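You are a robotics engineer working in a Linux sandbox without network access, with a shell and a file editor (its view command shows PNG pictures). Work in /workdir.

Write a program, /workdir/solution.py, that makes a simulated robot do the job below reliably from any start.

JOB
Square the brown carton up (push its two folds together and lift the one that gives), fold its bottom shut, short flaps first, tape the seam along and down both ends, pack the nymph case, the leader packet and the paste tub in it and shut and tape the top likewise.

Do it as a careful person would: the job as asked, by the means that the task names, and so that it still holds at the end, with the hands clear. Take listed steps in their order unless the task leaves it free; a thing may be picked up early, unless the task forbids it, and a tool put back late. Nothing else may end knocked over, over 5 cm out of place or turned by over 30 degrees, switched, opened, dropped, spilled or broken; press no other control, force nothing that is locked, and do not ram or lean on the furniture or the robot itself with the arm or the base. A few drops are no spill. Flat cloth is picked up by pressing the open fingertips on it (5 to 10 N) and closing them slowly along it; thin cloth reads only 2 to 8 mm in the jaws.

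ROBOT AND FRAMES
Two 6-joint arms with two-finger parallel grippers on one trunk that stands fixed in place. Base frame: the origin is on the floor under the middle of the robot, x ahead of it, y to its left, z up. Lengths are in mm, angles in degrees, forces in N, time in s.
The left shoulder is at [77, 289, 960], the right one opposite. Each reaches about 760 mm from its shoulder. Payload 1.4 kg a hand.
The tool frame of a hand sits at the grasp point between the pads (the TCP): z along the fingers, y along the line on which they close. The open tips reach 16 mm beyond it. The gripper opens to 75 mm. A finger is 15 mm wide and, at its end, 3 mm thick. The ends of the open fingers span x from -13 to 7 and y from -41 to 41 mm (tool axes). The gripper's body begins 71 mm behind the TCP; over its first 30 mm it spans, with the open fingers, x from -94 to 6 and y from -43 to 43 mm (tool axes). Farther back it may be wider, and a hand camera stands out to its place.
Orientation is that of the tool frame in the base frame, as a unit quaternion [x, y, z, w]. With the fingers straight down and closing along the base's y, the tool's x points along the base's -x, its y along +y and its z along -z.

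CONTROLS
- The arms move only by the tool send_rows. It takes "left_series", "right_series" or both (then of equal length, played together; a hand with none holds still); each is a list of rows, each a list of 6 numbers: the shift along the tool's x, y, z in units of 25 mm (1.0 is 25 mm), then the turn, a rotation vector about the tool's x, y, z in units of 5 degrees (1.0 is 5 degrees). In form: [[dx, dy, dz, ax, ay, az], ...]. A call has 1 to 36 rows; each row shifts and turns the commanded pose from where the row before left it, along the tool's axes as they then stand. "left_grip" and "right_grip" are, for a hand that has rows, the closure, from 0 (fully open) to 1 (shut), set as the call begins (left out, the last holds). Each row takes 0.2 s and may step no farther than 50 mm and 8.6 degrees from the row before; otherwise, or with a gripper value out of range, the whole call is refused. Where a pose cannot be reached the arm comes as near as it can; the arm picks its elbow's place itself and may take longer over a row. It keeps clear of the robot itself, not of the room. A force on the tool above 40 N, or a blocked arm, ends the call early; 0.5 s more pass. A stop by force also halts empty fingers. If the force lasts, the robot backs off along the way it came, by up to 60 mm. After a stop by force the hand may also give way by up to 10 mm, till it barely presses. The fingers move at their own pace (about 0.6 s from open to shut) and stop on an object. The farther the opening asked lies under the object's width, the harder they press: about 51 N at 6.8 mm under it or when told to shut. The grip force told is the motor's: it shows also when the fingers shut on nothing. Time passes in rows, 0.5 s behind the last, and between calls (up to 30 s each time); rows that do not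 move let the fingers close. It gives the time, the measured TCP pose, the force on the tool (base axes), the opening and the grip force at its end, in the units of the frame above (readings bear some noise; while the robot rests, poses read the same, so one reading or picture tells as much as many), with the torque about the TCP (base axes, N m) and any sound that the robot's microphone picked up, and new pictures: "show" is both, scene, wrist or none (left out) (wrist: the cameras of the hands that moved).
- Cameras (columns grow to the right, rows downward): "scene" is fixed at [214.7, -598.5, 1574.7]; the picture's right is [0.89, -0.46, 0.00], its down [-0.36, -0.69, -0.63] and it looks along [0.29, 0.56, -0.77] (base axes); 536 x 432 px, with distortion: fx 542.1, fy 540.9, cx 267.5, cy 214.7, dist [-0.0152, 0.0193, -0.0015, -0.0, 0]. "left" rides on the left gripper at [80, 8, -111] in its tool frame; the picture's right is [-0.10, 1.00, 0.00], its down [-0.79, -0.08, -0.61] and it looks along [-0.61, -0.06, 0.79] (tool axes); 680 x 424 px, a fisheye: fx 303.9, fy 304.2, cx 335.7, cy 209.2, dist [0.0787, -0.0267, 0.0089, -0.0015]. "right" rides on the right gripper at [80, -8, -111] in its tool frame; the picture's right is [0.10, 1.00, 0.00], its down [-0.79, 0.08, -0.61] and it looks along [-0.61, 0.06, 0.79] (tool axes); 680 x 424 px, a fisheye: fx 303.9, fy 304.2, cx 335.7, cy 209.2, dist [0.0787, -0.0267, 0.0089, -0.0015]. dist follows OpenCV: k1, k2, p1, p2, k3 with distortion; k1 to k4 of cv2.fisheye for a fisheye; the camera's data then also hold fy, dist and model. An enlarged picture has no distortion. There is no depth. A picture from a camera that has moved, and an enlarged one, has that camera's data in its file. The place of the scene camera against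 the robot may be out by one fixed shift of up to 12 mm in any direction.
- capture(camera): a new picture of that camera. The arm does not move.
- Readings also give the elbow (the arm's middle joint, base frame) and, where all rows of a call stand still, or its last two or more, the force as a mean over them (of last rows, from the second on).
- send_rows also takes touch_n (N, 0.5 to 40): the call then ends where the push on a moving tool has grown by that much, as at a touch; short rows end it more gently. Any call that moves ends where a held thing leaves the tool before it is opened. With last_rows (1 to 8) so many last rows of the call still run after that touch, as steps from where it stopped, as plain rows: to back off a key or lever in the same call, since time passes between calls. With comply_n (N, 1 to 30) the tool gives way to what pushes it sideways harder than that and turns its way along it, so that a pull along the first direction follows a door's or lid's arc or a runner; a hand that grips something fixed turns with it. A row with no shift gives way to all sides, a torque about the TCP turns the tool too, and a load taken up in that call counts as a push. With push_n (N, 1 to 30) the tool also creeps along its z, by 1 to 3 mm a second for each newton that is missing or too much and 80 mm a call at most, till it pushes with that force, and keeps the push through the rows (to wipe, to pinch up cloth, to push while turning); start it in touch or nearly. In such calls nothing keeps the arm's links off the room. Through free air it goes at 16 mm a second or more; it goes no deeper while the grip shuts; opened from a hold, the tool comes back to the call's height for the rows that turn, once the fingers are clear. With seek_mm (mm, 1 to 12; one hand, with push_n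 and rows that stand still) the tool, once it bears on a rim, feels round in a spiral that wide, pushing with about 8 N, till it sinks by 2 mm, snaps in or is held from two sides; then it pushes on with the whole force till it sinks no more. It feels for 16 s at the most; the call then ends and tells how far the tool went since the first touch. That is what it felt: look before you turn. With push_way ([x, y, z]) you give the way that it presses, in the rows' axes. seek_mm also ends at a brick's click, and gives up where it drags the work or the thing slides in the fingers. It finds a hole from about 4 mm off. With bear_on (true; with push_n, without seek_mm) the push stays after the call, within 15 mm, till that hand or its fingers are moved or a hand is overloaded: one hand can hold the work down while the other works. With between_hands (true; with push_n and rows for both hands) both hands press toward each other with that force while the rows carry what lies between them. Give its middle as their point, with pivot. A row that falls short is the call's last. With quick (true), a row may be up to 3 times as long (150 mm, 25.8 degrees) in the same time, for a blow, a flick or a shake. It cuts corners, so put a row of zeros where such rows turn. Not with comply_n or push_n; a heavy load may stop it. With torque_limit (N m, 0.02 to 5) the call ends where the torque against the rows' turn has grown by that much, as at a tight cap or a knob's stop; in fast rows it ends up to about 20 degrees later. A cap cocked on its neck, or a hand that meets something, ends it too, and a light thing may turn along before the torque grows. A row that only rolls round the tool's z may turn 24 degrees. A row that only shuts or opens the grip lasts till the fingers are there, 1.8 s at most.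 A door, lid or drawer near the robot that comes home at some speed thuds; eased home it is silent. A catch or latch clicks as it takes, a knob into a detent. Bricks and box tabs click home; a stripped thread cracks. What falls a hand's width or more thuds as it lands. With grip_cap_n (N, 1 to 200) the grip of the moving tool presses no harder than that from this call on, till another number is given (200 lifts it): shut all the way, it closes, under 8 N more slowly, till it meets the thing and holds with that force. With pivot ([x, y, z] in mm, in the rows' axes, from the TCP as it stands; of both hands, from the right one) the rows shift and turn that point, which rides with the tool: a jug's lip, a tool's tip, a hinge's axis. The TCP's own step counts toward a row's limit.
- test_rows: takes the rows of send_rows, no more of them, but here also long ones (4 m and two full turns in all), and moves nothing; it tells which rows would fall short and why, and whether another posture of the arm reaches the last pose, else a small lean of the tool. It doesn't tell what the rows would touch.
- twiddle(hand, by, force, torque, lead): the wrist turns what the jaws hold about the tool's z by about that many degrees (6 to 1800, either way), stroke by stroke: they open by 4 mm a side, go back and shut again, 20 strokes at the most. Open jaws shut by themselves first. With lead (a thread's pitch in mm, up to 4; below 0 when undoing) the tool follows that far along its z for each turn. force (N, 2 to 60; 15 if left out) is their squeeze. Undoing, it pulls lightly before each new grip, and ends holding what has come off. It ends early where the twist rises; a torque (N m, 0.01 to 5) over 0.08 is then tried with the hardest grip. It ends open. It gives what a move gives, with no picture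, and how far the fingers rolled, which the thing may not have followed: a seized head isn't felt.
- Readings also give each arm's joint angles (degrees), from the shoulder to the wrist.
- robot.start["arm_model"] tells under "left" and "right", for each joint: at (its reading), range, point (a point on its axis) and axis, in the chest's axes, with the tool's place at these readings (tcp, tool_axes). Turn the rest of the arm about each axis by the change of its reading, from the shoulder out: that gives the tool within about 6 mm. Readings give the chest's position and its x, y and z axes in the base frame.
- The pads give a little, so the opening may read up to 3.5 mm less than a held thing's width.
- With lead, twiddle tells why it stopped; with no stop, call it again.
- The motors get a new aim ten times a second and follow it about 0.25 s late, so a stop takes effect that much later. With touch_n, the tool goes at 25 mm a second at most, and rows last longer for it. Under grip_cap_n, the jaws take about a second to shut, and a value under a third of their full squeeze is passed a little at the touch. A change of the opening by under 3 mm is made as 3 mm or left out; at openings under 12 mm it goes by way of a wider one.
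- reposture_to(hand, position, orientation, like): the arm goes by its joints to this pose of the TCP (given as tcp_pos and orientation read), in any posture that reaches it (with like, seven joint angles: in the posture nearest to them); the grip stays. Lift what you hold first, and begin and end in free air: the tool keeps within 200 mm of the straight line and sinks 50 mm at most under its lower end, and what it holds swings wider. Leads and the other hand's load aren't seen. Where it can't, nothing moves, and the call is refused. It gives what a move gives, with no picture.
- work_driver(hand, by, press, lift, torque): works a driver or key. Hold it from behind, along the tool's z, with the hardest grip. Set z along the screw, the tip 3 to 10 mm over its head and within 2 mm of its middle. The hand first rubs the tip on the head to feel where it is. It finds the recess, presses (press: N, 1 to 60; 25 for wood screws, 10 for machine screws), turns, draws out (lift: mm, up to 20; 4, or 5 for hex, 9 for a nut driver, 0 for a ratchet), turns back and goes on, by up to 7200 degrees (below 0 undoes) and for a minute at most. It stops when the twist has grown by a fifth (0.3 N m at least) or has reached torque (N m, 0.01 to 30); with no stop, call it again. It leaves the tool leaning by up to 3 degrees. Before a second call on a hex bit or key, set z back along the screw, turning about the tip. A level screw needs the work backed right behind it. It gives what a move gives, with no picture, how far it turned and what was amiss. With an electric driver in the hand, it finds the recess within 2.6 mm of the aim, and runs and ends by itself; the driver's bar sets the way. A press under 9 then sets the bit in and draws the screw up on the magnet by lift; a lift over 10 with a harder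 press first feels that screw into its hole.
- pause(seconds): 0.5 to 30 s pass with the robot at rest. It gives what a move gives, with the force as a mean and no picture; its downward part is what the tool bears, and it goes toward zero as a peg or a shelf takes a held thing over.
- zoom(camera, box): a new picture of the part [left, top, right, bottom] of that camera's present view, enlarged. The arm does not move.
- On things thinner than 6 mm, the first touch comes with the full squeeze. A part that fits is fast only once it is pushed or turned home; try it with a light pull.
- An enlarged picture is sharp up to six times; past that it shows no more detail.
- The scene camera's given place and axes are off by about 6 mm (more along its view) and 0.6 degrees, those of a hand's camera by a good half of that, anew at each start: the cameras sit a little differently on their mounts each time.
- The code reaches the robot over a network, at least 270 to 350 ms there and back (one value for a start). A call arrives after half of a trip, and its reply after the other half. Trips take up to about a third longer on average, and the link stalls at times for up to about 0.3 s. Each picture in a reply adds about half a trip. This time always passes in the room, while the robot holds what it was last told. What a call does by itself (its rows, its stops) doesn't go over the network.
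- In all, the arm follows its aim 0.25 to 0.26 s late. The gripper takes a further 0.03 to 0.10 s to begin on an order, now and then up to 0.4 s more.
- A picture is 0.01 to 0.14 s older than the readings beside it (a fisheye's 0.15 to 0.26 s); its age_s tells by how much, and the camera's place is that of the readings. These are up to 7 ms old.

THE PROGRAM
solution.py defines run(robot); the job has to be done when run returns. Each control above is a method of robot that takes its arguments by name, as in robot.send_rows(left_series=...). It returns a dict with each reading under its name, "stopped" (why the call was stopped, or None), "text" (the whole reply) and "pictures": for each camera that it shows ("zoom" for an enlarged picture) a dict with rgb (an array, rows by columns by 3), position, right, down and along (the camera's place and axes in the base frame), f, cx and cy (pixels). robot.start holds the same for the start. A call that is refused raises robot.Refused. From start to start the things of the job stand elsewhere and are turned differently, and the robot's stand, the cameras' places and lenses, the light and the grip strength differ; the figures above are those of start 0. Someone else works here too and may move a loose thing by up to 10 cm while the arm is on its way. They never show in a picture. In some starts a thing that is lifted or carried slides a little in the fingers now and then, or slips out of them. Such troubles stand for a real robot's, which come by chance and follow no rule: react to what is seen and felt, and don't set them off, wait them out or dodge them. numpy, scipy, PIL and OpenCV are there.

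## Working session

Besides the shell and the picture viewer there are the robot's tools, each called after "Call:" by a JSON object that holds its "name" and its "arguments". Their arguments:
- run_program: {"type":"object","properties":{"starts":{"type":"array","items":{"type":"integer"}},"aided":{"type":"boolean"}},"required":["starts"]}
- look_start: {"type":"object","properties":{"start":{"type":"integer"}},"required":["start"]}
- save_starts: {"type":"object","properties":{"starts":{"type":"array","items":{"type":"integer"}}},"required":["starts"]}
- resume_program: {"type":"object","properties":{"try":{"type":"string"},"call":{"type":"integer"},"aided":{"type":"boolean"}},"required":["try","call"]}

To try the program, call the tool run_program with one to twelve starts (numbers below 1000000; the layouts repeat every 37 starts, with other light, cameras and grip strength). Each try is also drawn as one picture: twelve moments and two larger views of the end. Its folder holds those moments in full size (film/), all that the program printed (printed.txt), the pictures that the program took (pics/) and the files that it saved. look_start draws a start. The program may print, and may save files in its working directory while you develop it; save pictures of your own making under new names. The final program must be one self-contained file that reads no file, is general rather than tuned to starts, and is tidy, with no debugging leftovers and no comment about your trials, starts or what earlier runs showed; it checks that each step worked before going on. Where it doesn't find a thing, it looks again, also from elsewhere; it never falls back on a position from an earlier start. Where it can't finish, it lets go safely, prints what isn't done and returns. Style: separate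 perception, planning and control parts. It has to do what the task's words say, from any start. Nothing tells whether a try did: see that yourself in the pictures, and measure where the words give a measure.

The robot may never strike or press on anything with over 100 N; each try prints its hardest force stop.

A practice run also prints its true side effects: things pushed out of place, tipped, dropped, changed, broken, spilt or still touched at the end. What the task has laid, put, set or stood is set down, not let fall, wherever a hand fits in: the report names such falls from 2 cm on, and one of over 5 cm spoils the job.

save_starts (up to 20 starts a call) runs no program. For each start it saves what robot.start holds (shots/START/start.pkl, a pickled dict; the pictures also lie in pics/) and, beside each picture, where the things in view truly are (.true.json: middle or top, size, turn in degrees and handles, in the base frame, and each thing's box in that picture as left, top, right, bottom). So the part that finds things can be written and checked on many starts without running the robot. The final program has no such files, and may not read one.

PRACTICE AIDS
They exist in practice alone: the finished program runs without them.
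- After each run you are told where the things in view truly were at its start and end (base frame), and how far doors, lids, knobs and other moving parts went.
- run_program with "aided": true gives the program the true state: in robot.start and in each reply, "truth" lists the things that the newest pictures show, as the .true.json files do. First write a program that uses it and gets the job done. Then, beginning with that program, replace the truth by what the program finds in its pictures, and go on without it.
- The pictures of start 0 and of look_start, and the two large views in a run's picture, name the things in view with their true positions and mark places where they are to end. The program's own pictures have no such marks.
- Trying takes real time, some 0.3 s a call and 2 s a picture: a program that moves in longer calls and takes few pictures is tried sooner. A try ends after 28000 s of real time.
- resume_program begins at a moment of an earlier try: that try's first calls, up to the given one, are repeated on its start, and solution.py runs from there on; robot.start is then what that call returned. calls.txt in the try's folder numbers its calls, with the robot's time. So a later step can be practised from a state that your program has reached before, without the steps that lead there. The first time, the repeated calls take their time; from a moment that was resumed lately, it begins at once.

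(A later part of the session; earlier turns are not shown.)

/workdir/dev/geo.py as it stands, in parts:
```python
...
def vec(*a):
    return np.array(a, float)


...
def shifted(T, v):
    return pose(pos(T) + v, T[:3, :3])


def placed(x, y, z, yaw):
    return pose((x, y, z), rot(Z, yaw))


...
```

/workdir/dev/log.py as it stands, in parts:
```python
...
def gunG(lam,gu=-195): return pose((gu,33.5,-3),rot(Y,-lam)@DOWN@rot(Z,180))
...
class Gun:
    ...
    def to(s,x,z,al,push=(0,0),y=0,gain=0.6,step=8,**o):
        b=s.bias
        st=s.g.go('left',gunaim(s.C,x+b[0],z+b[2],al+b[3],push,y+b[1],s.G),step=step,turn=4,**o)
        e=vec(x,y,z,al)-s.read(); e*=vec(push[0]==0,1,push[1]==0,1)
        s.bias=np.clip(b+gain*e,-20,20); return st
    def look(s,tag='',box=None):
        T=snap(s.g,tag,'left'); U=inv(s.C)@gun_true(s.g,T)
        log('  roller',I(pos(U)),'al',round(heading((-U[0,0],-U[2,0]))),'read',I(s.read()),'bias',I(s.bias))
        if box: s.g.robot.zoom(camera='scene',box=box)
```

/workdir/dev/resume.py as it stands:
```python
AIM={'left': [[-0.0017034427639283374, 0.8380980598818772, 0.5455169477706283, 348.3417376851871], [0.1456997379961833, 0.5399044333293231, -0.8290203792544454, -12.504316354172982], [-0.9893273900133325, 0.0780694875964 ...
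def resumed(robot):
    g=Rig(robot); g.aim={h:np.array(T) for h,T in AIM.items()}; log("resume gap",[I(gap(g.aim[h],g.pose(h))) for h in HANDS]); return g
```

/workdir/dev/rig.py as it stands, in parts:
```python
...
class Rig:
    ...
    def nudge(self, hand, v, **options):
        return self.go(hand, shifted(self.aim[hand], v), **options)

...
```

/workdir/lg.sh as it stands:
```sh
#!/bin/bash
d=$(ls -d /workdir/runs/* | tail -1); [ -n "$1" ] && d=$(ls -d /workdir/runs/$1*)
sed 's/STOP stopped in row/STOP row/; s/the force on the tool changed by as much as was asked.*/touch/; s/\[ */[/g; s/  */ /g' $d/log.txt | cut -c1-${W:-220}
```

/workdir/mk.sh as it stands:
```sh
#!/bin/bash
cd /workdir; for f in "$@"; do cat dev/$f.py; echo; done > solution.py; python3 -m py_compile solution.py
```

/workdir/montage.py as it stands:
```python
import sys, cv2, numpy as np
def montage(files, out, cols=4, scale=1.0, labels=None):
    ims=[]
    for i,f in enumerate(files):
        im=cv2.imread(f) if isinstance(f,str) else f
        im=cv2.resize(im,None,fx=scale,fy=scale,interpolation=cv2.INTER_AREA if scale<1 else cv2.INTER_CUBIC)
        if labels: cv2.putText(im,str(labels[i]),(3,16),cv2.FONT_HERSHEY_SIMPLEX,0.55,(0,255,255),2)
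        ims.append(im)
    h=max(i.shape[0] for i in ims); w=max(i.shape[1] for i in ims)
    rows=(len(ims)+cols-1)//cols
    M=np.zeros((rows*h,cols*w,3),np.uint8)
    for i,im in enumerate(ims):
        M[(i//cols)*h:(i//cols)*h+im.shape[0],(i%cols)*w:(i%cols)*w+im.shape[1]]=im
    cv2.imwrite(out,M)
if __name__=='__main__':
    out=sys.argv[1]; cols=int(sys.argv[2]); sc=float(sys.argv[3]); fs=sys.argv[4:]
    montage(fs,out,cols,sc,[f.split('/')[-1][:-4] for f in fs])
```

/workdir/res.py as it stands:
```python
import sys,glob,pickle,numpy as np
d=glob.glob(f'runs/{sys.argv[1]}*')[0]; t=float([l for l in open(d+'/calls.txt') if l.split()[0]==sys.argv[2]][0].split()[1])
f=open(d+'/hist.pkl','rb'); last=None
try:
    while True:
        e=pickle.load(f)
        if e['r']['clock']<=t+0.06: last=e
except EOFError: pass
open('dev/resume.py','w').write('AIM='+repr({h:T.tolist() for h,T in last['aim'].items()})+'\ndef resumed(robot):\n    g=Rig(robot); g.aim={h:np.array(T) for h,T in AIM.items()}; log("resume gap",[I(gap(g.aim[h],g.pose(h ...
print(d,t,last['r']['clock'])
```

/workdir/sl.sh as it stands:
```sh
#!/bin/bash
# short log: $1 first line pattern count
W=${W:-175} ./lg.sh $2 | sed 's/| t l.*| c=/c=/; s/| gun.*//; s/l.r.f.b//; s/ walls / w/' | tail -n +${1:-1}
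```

Call:
{"name": "resume_program", "arguments": {"try": "038_start20", "call": 245, "aided": true}}

```text
start 20: the program ran to its end; ended at 424 s after 14 calls; force stops 0; side effects: swap carton front bottom is still touched; swap gun is still touched; picture: runs/042_start20/film.png
truly, at the start (base frame, mm): brown carton middle [435.0, 180.0, 732.0], turned -90.0 degrees; nymph case middle [571.0, -183.0, 743.0], turned -118.0 degrees; brown carton inside top [395.0, 180.0, 803.0], turned -90.0 degrees; leader packet middle [448.0, -245.0, 744.0], turned -86.0 degrees; paste tub middle [355.0, -228.0, 746.0], turned 38.0 degrees; spool nut middle [460.0, -555.0, 775.0], turned -90.0 degrees; reel spool middle [460.0, -555.0, 759.0], turned -130.0 degrees; reel frame middle [466.0, -555.0, 754.0], turned -90.0 degrees; scrap tray middle [460.0, -355.0, 741.0], turned -87.0 degrees; brown carton front bottom flap middle [354.0, 180.0, 732.0], turned to 0.0 degrees (shut 90.0, open 0.0); brown carton left bottom flap middle [358.0, 210.0, 738.0], turned to 0.0 degrees (shut 90.0, open 0.0); brown carton back bottom flap middle [354.0, 40.0, 741.0], turned to 0.0 degrees (shut 90.0, open 0.0); brown carton right bottom flap middle [358.0, 10.0, 734.0], turned to -0.0 degrees (shut 90.0, open 0.0); brown carton left wall middle [435.0, 210.0, 738.0], turned to 2.0 degrees (shut 90.0, open 0.0); brown carton back wall middle [435.0, 40.0, 741.0], turned to 178.0 degrees (shut 90.0, open 0.0); brown carton right wall middle [435.0, 10.0, 734.0], turned to 2.0 degrees (shut 90.0, open 0.0)
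truly, at the end (base frame, mm): brown carton middle [358.0, 99.0, 842.0], turned -143.0 degrees; nymph case middle [571.0, -183.0, 743.0], turned -118.0 degrees; brown carton inside top [401.0, 43.0, 884.0], turned -143.0 degrees; leader packet middle [448.0, -245.0, 744.0], turned -86.0 degrees; brown carton front bottom flap middle [379.0, 72.0, 889.0], turned to 90.5 degrees (shut 90.0, open 0.0); brown carton left bottom flap middle [455.0, 83.0, 885.0], turned to 92.3 degrees (shut 90.0, open 0.0); red tape gun middle [320.0, -13.0, 1046.0], turned -63.0 degrees; brown carton back bottom flap middle [425.0, 16.0, 891.0], turned to 90.2 degrees (shut 90.0, open 0.0); brown carton left wall middle [484.0, 104.0, 844.0], turned to 91.1 degrees (shut 90.0, open 0.0); brown carton right bottom flap middle [349.0, 4.0, 884.0], turned to 93.8 degrees (shut 90.0, open 0.0); brown carton back wall middle [447.0, -13.0, 846.0], turned to 88.9 degrees (shut 90.0, open 0.0); brown carton front top flap middle [367.0, 88.0, 763.0], turned to 19.1 degrees (shut 90.0, open 0.0); brown carton right wall middle [322.0, -19.0, 844.0], turned to 91.1 degrees (shut 90.0, open 0.0); brown carton left top flap middle [485.0, 102.0, 767.0], turned to 1.1 degrees (shut 90.0, open 0.0); brown carton right top flap middle [323.0, -20.0, 767.0], turned to -0.0 degrees (shut 90.0, open 0.0); carton leaflet middle [699.0, 110.0, 863.0], turned -90.0 degrees
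truly, parts that move: brown carton front bottom flap turns from 90 (shut) to 0 (open) degrees: 0 at the start, 0 to 90.5 on the way, 90.5 at the end; brown carton left bottom flap turns from 90 (shut) to 0 (open) degrees: 0 at the start, 0 to 92.3 on the way, 92.3 at the end; brown carton back bottom flap turns from 90 (shut) to 0 (open) degrees: 0 at the start, 0 to 90.2 on the way, 90.2 at the end; brown carton right bottom flap turns from 90 (shut) to 0 (open) degrees: -0 at the start, -0 to 93.8 on the way, 93.8 at the end; brown carton left wall turns from 90 (shut) to 0 (open) degrees: 2 at the start, 2 to 91.1 on the way, 91.1 at the end; brown carton back wall turns from 90 (shut) to 0 (open) degrees: 178 at the start, 88.9 to 178 on the way, 88.9 at the end; brown carton right wall turns from 90 (shut) to 0 (open) degrees: 2 at the start, 2 to 91.1 on the way, 91.1 at the end; brown carton front top flap turns from 90 (shut) to 0 (open) degrees: 17.8 at the start, 17.8 to 19.1 on the way, 19.1 at the end
```

```bash
cd /workdir; ./sl.sh; python3 montage.py view/m.png 3 0.9 $(ls runs/042*/pics/*zoom*.png | tail -2)
```

```text
resume gap ['15,2', '30,7']
 T w91/91/89 | b  92/94/90/88 c=359,98,843 y-143 t89 
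 roller -32,-4,62 al 94 read -24,10,63,94 bias 0,0,0,0
#1 t413 l 345,12,1092 d8,1,19 r-1,-7,-1 F1,0,5 w22 m40 heard: snap, rip
 T harder w91/91/89 | b  92/94/90/90 c=358,99,842 y-143 t88 
 roller -36,-13,61 al 93 read -31,2,56,92 bias -2,-1,0,0
#2 t415 l 334,2,1092 d10,3,18 r-1,-6,-1 F2,0,5 w22 m39 heard: rip
 T w91/91/89 | b  92/94/90/90 c=358,99,842 y-143 t88 
 roller -49,-15,60 al 93 read -46,0,56,92 bias -5,-2,0,0
#3 t417 l 320,-8,1093 d10,2,18 r-1,-6,0 F2,-1,4 w22 m39 heard: rip
 T w91/91/89 | b  92/94/90/90 c=358,99,842 y-143 t88 
 roller -67,-15,60 al 93 read -63,0,56,92 bias -6,-2,0,0
#4 t418 l 308,-18,1093 d10,3,18 r-2,-6,0 F2,1,4 w22 m39 heard: rip
 T w91/91/89 | b  92/94/90/90 c=358,99,842 y-143 t88 
 roller -82,-15,60 al 93 read -78,0,57,92 bias -7,-2,0,0
#5 t420 l 298,-25,1093 d9,3,18 r-2,-6,-1 F1,0,4 w22 m39 heard: rip
 T w91/91/89 | b  92/94/90/90 c=358,99,842 y-143 t88 
 roller -96,-15,60 al 93 read -91,0,57,92 bias -8,-2,0,0
#6 t423 l 340,6,1095 d7,0,21 r-4,-4,0 F-2,0,4 w22 m40 heard: rip
 T w91/91/89 | b  92/94/90/90 c=358,99,842 y-143 t88 
 roller -58,-17,61 al 89 read -52,-1,56,88 bias 3,-1,0,2
```

View /workdir/view/m.png

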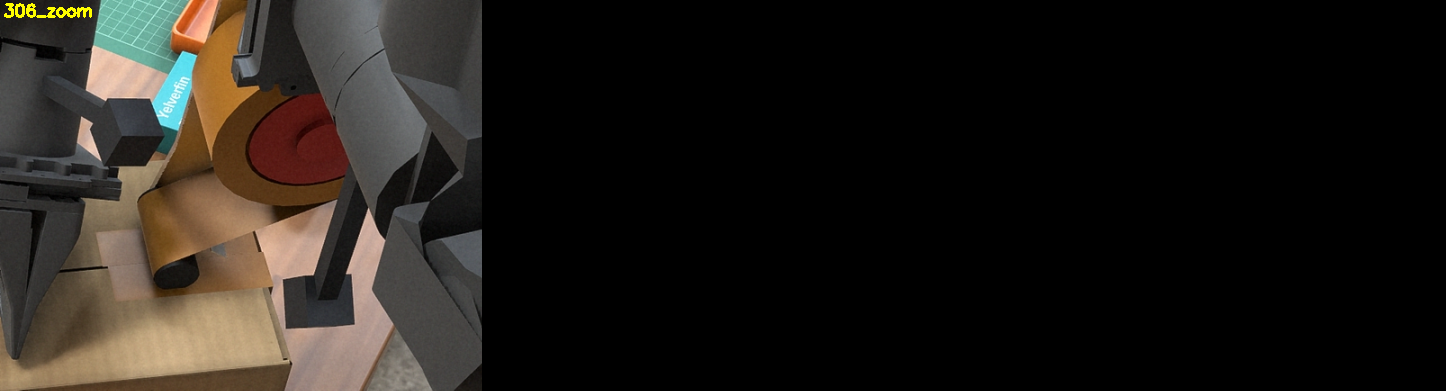

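```bash
cd /workdir; sed -n '258,261p' runs/040_start20/calls.txt; python3 res.py 040 260; cat > dev/x.py <<'E'
def run(robot):
    g=resumed(robot); h='right'
    C=placed(409,32,845,37)
    n=Gun(g,C,gunG(5)); n.look()
    n.C=shifted(C,C[:3,:3]@vec(6,16,0)); B=[180,110,420,300]
    for x,y in ((-20,8),(-5,14),(10,19),(25,24),(40,29),(55,34),(70,40)):
        n.to(x,59,88,(0,-7),y); n.look(y)
    g.nudge('left',vec(0,0,60)); n.look('up'); g.nudge('left',vec(-60,60,60)); n.look('up',B)
E
./mk.sh geo log rig resume x
```

```text
258 425.0 s send_rows
259 425.3 s capture
260 425.7 s zoom
261 429.1 s send_rows
runs/040_start20 425.7 425.0
```

Call:
{"name": "resume_program", "arguments": {"try": "040_start20", "call": 260, "aided": true}}

```text
start 20: the program ran to its end; ended at 443 s after 20 calls; force stops 0; side effects: swap gun is still touched; picture: runs/043_start20/film.png
truly, at the start (base frame, mm): brown carton middle [435.0, 180.0, 732.0], turned -90.0 degrees; nymph case middle [571.0, -183.0, 743.0], turned -118.0 degrees; brown carton inside top [395.0, 180.0, 803.0], turned -90.0 degrees; leader packet middle [448.0, -245.0, 744.0], turned -86.0 degrees; paste tub middle [355.0, -228.0, 746.0], turned 38.0 degrees; spool nut middle [460.0, -555.0, 775.0], turned -90.0 degrees; reel spool middle [460.0, -555.0, 759.0], turned -130.0 degrees; reel frame middle [466.0, -555.0, 754.0], turned -90.0 degrees; scrap tray middle [460.0, -355.0, 741.0], turned -87.0 degrees; brown carton front bottom flap middle [354.0, 180.0, 732.0], turned to 0.0 degrees (shut 90.0, open 0.0); brown carton left bottom flap middle [358.0, 210.0, 738.0], turned to 0.0 degrees (shut 90.0, open 0.0); brown carton back bottom flap middle [354.0, 40.0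, 741.0], turned to 0.0 degrees (shut 90.0, open 0.0); brown carton right bottom flap middle [358.0, 10.0, 734.0], turned to -0.0 degrees (shut 90.0, open 0.0); brown carton left wall middle [435.0, 210.0, 738.0], turned to 2.0 degrees (shut 90.0, open 0.0); brown carton back wall middle [435.0, 40.0, 741.0], turned to 178.0 degrees (shut 90.0, open 0.0); brown carton right wall middle [435.0, 10.0, 734.0], turned to 2.0 degrees (shut 90.0, open 0.0)
truly, at the end (base frame, mm): brown carton middle [368.0, 86.0, 846.0], turned -143.0 degrees; nymph case middle [571.0, -183.0, 743.0], turned -118.0 degrees; brown carton inside top [412.0, 29.0, 886.0], turned -143.0 degrees; leader packet middle [448.0, -245.0, 744.0], turned -86.0 degrees; paste tub middle [355.0, -228.0, 746.0], turned 38.0 degrees; red tape gun middle [331.0, 156.0, 1139.0], turned -157.0 degrees; brown carton right wall middle [332.0, -32.0, 846.0], turned to 90.9 degrees (shut 90.0, open 0.0); brown carton right bottom flap middle [359.0, -10.0, 886.0], turned to 93.7 degrees (shut 90.0, open 0.0); brown carton back bottom flap middle [435.0, 2.0, 892.0], turned to 89.5 degrees (shut 90.0, open 0.0); brown carton back wall middle [457.0, -27.0, 846.0], turned to 89.1 degrees (shut 90.0, open 0.0); scrap tray middle [460.0, -355.0, 741.0], turned -87.0 degrees; brown carton right top flap middle [332.0, -32.0, 769.0], turned to -0.0 degrees (shut 90.0, open 0.0); brown carton front bottom flap middle [390.0, 58.0, 892.0], turned to 90.5 degrees (shut 90.0, open 0.0); brown carton left bottom flap middle [466.0, 69.0, 887.0], turned to 92.2 degrees (shut 90.0, open 0.0); brown carton back top flap middle [457.0, -26.0, 765.0], turned to 1.3 degrees (shut 90.0, open 0.0); brown carton left wall middle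 [494.0, 91.0, 846.0], turned to 90.9 degrees (shut 90.0, open 0.0)
truly, parts that move: brown carton front bottom flap turns from 90 (shut) to 0 (open) degrees: 0 at the start, 0 to 90.5 on the way, 90.5 at the end; brown carton left bottom flap turns from 90 (shut) to 0 (open) degrees: 0 at the start, 0 to 92.3 on the way, 92.2 at the end; brown carton back bottom flap turns from 90 (shut) to 0 (open) degrees: 0 at the start, 0 to 89.6 on the way, 89.5 at the end; brown carton right bottom flap turns from 90 (shut) to 0 (open) degrees: -0 at the start, -0 to 93.7 on the way, 93.7 at the end; brown carton left wall turns from 90 (shut) to 0 (open) degrees: 2 at the start, 2 to 90.9 on the way, 90.9 at the end; brown carton back wall turns from 90 (shut) to 0 (open) degrees: 178 at the start, 89.1 to 178 on the way, 89.1 at the end; brown carton right wall turns from 90 (shut) to 0 (open) degrees: 2 at the start, 2 to 90.9 on the way, 90.9 at the end; brown carton front top flap turns from 90 (shut) to 0 (open) degrees: 18.3 at the start, 7.5 to 18.3 on the way, 7.5 at the end
```

```bash
cd /workdir; ./sl.sh; python3 montage.py view/m.png 3 0.9 $(ls runs/043*/pics/*zoom*.png | tail -1)
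```

```text
resume gap ['11,1', '5,1']
 T w91/91/89 | b  92/94/90/90 c=366,89,845 y-143 t90 
 roller -25,-1,61 al 95 read -19,15,59,94 bias 0,0,0,0
#1 t428 l 367,29,1098 d7,4,10 r-1,-4,0 F0,0,4 w22 m41 heard: rip
 T 8 w91/91/89 | b  92/94/90/90 c=366,90,845 y-143 t90 
 roller -19,-8,61 al 89 read -15,8,56,88 bias -3,0,0,0
#2 t430 l 372,39,1098 d6,3,10 r-1,-4,0 F1,-2,3 w22 m41 
 T 14 w91/91/89 | b  92/94/90/90 c=365,90,845 y-143 t90 
 roller -13,-2,60 al 88 read -8,13,57,87 bias -1,1,0,1
#3 t432 l 380,53,1098 d6,3,11 r-2,-3,0 F0,0,2 w22 m41 
 T 19 w91/91/89 | b  92/94/90/90 c=365,90,845 y-143 t90 
 roller 0,2,61 al 87 read 5,19,56,87 bias 2,1,0,2
#4 t433 l 389,66,1098 d7,3,11 r-2,-3,0 F-1,-1,3 w22 m41 
 T 24 w91/91/89 | b  92/94/90/90 c=365,90,845 y-143 t90 
 roller 18,8,61 al 88 read 21,24,56,87 bias 4,1,0,2
#5 t435 l 397,78,1097 d6,2,11 r-2,-3,0 F-3,0,3 w22 m42 
 T 29 w91/91/89 | b  92/94/90/90 c=365,90,845 y-143 t90 
 roller 35,13,60 al 89 read 38,29,56,88 bias 5,1,0,2
#6 t437 l 406,92,1097 d6,3,11 r-1,-4,0 F-2,-1,3 w22 m43 
 T 34 w91/91/89 | b  92/94/90/90 c=365,90,845 y-143 t90 
 roller 52,19,60 al 89 read 56,34,56,88 bias 5,1,0,2
#7 t439 l 416,106,1097 d7,3,11 r-1,-4,0 F-2,-1,2 w22 m43 
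 T 40 w91/91/89 | b  92/94/90/90 c=365,90,845 y-143 t89 
 roller 70,25,61 al 90 read 72,40,56,88 bias 4,1,0,2
#8 t440 l 412,108,1131 d3,6,-15 r1,1,0 F1,0,-5 w22 m50 
 T up w91/91/89 | b  92/94/90/90 c=368,86,846 y-143 t90 
 roller 53,53,84 al 86 read 59,60,90,85 bias 4,1,0,2
#9 t442 l 358,171,1195 d9,8,-12 r0,2,2 F0,0,-6 w22 m38 heard: snap
 T up w91/91/89 | b  92/94/90/90 c=368,86,846 y-143 t90 
 roller 44,136,149 al 85 read 51,142,153,84 bias 4,1,0,2
```

View /workdir/view/m.png

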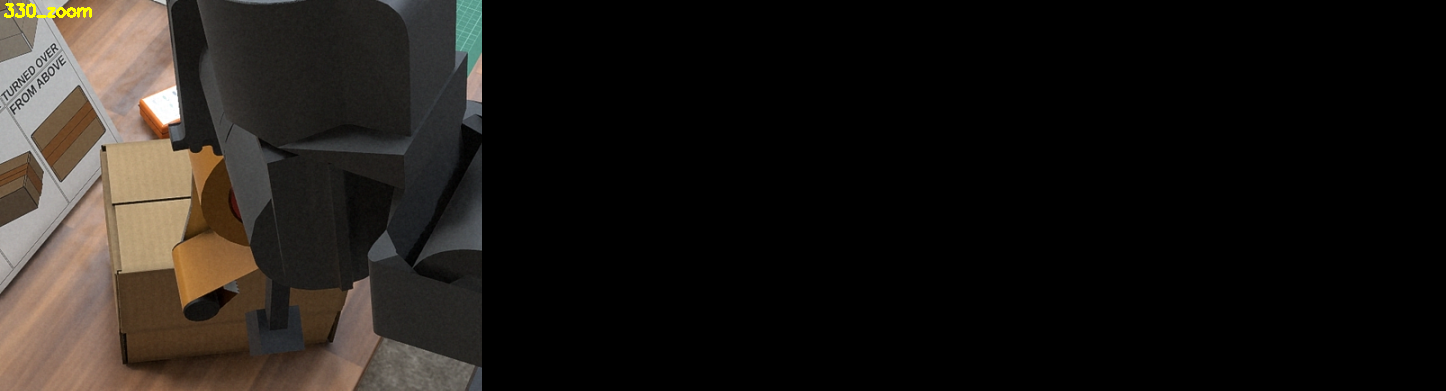

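```bash
cd /workdir; ls; ls dev; wc -l dev/*.py
```

```text
__pycache__
an1.py
an2.py
an3.py
clear.py
dev
hs.py
k1.py
k10.py
k11.py
k12.py
k2.py
k3.py
k4.py
k5.py
k6.py
k7.py
k8.py
k9.py
kin_test.py
kin_test2.py
layouts.py
lg.sh
mk.sh
montage.py
old
ortho.py
pics
res.py
runs
shots
sl.sh
solution.py
start0
tab.py
tab2.py
view
base.py
geo.py
log.py
mot.py
resume.py
rig.py
sq.py
x.py
   69 dev/base.py
  166 dev/geo.py
  141 dev/log.py
   55 dev/mot.py
    3 dev/resume.py
  117 dev/rig.py
   29 dev/sq.py
    8 dev/x.py
  588 total
```

```bash
cd /workdir; cat dev/geo.py dev/rig.py
```

```text
import math

import cv2
import numpy as np
from scipy.optimize import least_squares
from scipy.spatial.transform import Rotation

# ---------------------------------------------------------------- geometry
# Poses are 4 x 4 matrices; lengths are in mm and angles in degrees.

X, Y, Z = np.eye(3)
HANDS = ('left', 'right')
SIDE = {'left': 1.0, 'right': -1.0}


def vec(*a):
    return np.array(a, float)


def unit(v):
    return np.asarray(v, float) / np.linalg.norm(v)


def sin(deg):
    return math.sin(math.radians(deg))


def cos(deg):
    return math.cos(math.radians(deg))


def wrap(deg, period=360.0):
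    return (deg + period / 2) % period - period / 2


def heading(v):
    return math.degrees(math.atan2(v[1], v[0]))


def from_rotvec(v):
    return Rotation.from_rotvec(np.radians(v)).as_matrix()


def rotvec(R):
    return np.degrees(Rotation.from_matrix(R[:3, :3]).as_rotvec())


def rot(axis, deg):
    return from_rotvec(unit(axis) * deg)


def frame(z, x):
    """The orientation with this z axis whose x axis lies nearest to the given one."""
    z = unit(z)
    x = unit(x - z * (x @ z))
    return np.column_stack([x, np.cross(z, x), z])


def pose(p=(0, 0, 0), R=np.eye(3)):
    T = np.eye(4)
    T[:3, :3], T[:3, 3] = R, p
    return T


def pos(T):
    return T[:3, 3].copy()


def inv(T):
    return pose(-T[:3, :3].T @ T[:3, 3], T[:3, :3].T)


def apply(T, points):
    return np.asarray(points, float) @ T[:3, :3].T + T[:3, 3]


def shifted(T, v):
    return pose(pos(T) + v, T[:3, :3])


def placed(x, y, z, yaw):
    return pose((x, y, z), rot(Z, yaw))


def blend(A, B, t):
    turn = rotvec(A[:3, :3].T @ B[:3, :3])
    return pose(pos(A) + t * (pos(B) - pos(A)), A[:3, :3] @ from_rotvec(t * turn))


def gap(A, B):
    """Distance and angle between two poses."""
    return np.linalg.norm(pos(A) - pos(B)), np.linalg.norm(rotvec(A[:3, :3].T @ B[:3, :3]))


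DOWN = frame(-Z, -X)
TIP = 16.0


def tip_at(p, R):
    """The tool pose that puts the fingertips at p."""
    return pose(p - TIP * R[:, 2], R)


def tip_of(T):
    return apply(T, (0, 0, TIP))


# ---------------------------------------------------------------- arm model

LIMITS = np.array([[-148, 173], [-88, 118], [2, 175], [-88, 88], [2, 178], [-118, 118]], float)
STIFFNESS = vec(300, 250, 250, 13, 13, 7)        # N m per radian
UPPER_ARM, FOREARM = 264.0, math.hypot(245, 60)
WRIST = vec(-44.0, 0, -166.3)                    # in the tool frame


def shoulder(hand):
    return vec(60, 300 * SIDE[hand], 960)


def joints(hand, T):
    """Joint angles for a tool pose, and the margin to the limits (below 0: out of reach)."""
    s = SIDE[hand]
    w = apply(T, WRIST) - shoulder(hand)
    azimuth = heading(w)
    R = rot(Z, -azimuth) @ T[:3, :3]
    yaw = math.degrees(math.asin(np.clip(R[1, 2], -1, 1)))
    pitch = wrap(math.degrees(math.atan2(-R[2, 2], R[0, 2])) - 90) + 90
    r = math.hypot(w[0], w[1]) - 20 - 74 * cos(pitch)
    h = w[2] + 74 * sin(pitch)
    d, a, b = math.hypot(r, h), UPPER_ARM, FOREARM
    elbow = math.acos(np.clip((a * a + b * b - d * d) / (2 * a * b), -1, 1))
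    lift = math.atan2(h, r) + math.acos(np.clip((a * a + d * d - b * b) / (2 * a * d), -1, 1))
    q2 = 90 - math.degrees(lift)
    q3 = 180 - math.degrees(elbow - math.atan2(60, 245))
    roll = heading((rot(Y, pitch) @ rot(Z, yaw) @ frame(X, -Z)).T @ R[:, 0])
    q = vec(-s * azimuth, q2, q3, pitch - q2 - q3 + 90, 90 + s * yaw, -s * roll)
    return q, min(np.min(q - LIMITS[:, 0]), np.min(LIMITS[:, 1] - q), a + b - d)


def forward(hand, q):
    """Tool pose for these joint angles, and the joints' centres from shoulder to wrist."""
    s = SIDE[hand]
    R = rot(Z, -s * q[0])
    points = [shoulder(hand) + R @ vec(20, 0, 0)]
    for angle, link in ((q[1], (0, 0, 264)), (q[2] - 90, (245, 0, 60)), (q[3], (74, 0, 0))):
        R = R @ rot(Y, angle)
        points.append(points[-1] + R @ vec(*link))
    R = R @ rot(Z, s * (q[4] - 90)) @ rot(X, -s * q[5]) @ frame(X, -Z)
    return pose(points[-1] - R @ WRIST, R), points


def loaded(hand, T, pushes):
    """The command with which the soft arm stands at T while it exerts these (force, point) pairs."""
    q, _ = joints(hand, T)
    here = forward(hand, q)[0]
    torque = np.zeros(6)
    for i in range(6):
        moved = forward(hand, q + 0.01 * np.eye(6)[i])[0]
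        for force, at in pushes:
            point = apply(inv(T), at)
            torque[i] += (apply(moved, point) - apply(here, point)) @ force / 1000 / math.radians(0.01)
    return forward(hand, q + np.degrees(torque / STIFFNESS))[0] @ inv(here) @ T


def pressing(hand, T, force, at=None):
    return loaded(hand, T, [(force, tip_of(T) if at is None else at)])
# ---------------------------------------------------------------- control: moving the arms

class Rig:
    """Moves the arms along paths of absolute poses and keeps track of what they were told."""

    def __init__(self, robot):
        self.robot = robot
        self.last = robot.start
        self.aim = {h: self.pose(h) for h in HANDS}
        self.lead = {h: np.zeros(6) for h in HANDS}

    def pose(self, hand):
        R = Rotation.from_quat(self.last[hand + '_orientation']).as_matrix()
        return pose(self.last[hand + '_tcp_pos'], R)

    def force(self, hand):
        return vec(*self.last[hand + '_force'])

    def width(self, hand):
        return self.last[hand + '_gripper_width']

    def send(self, paths, grips=None, **options):
        """Plays one row for each pose; returns why it stopped, if it did."""
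        args = {h + '_grip': float(g) for h, g in (grips or {}).items()}
        for hand, path in paths.items():
            steps = [inv(A) @ B for A, B in zip([self.aim[hand]] + path, path)]
            args[hand + '_series'] = [np.r_[pos(S) / 25, rotvec(S) / 5].tolist() for S in steps]
        lag = {h: pos(self.pose(h)) - pos(self.aim[h]) for h in paths}
        self.last = self.robot.send_rows(**args, **options)
        stopped = self.last['stopped'] or next((k for k in self.last if 'out of reach' in k), None)
        for hand, path in paths.items():
            if 'is now the measured one' in (stopped or ''):
                self.aim[hand] = self.pose(hand)
            elif stopped:
                path = [self.aim[hand]] + path
                fine = [blend(A, B, t) for A, B in zip(path, path[1:]) for t in np.linspace(0, 1, 11)]
                here = shifted(self.pose(hand), -lag[hand])
                self.aim[hand] = min(fine, key=lambda T: np.hypot(*gap(T, here)))
            else:
                self.aim[hand] = path[-1]
        trace(self, paths)  #DEV
        return stopped

    def follow(self, paths, grips=None, step=35.0, turn=8.0, **options):
        """Moves the hands together through their lists of poses."""
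        rows = {h: [] for h in paths}
        before = {h: self.aim[h] for h in paths}
        for k in range(max(map(len, paths.values()))):
            goal = {h: path[min(k, len(path) - 1)] for h, path in paths.items()}
            gaps = [gap(before[h], goal[h]) for h in paths]
            n = max(1, math.ceil(max(max(d / step, a / turn) for d, a in gaps)))
            for h in paths:
                rows[h] += [blend(before[h], goal[h], (i + 1) / n) for i in range(n)]
            before = goal
        count = len(next(iter(rows.values())))
        show = options.pop('show', 'none')
        for i in range(0, count, 36):
            part = {h: r[i:i + 36] for h, r in rows.items()}
            stopped = self.send(part, grips, show=show if i + 36 >= count else 'none', **options)
            if stopped:
                return stopped
        return None

    def move(self, goals, grips=None, **options):
        return self.follow({h: [T] for h, T in goals.items()}, grips, **options)

    def travel(self, goals, grips=None, **options):
        """Moves through free air by the joints, which cannot run into a joint's limit on the way."""
        paths = {}
        for hand, T in goals.items():
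            a, b = joints(hand, self.aim[hand])[0], joints(hand, T)[0]
            paths[hand] = [forward(hand, a + t * (b - a))[0] for t in np.linspace(0, 1, 9)[1:-1]]
            low = min(self.aim[hand][2, 3], T[2, 3])
            paths[hand] = [shifted(P, Z * max(0.0, low - P[2, 3])) for P in paths[hand]] + [T]
        return self.follow(paths, grips, **options)

    def go(self, hand, *path, grip=None, **options):
        return self.follow({hand: list(path)}, None if grip is None else {hand: grip}, **options)

    def nudge(self, hand, v, **options):
        return self.go(hand, shifted(self.aim[hand], v), **options)

    def corrected(self, hand, T):
        """The command that should bring the hand to T, given how it now stands off its command."""
        here, aim = self.pose(hand), self.aim[hand]
        return pose(pos(T) + pos(aim) - pos(here), T[:3, :3] @ here[:3, :3].T @ aim[:3, :3])

    def settle(self, goals, within=2.0, tries=2):
        """Takes out the sag of the soft joints, by the readings."""
        for _ in range(tries):
            off = [h for h, T in goals.items() if np.hypot(*gap(self.pose(h), T)) > within]
            if off:
                self.move({h: blend(self.aim[h], self.corrected(h, goals[h]), 0.9) for h in off})

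    def track(self, paths, gain=0.8, effort=1.0, step=15.0, most_n=18.0):
        """Goes through the poses call by call; each command leads by what the load has cost so far."""
        most = effort * vec(1.0, 2.5, 2.5, 12, 10, 8)
        for k in range(max(map(len, paths.values()))):
            aims = {}
            for h, path in paths.items():
                goal = path[min(k, len(path) - 1)]
                lead = joints(h, self.aim[h])[0] - joints(h, self.pose(h))[0]
                self.lead[h] += gain * (np.clip(lead, -most, most) - self.lead[h])
                aims[h] = forward(h, joints(h, goal)[0] + self.lead[h])[0]
            stopped = self.move(aims, step=step)
            if stopped or max(np.linalg.norm(self.force(h)) for h in paths) > most_n:
                return stopped or 'too hard'
        return None

    def touch(self, hand, v, newtons=3.0):
        """Moves by v at most, till the hand meets something."""
        return bool(self.nudge(hand, v, step=10, touch_n=newtons))

    def grip(self, hand, closure, **options):
        self.send({hand: [self.aim[hand]]}, {hand: closure}, **options)
        return self.width(hand)
```

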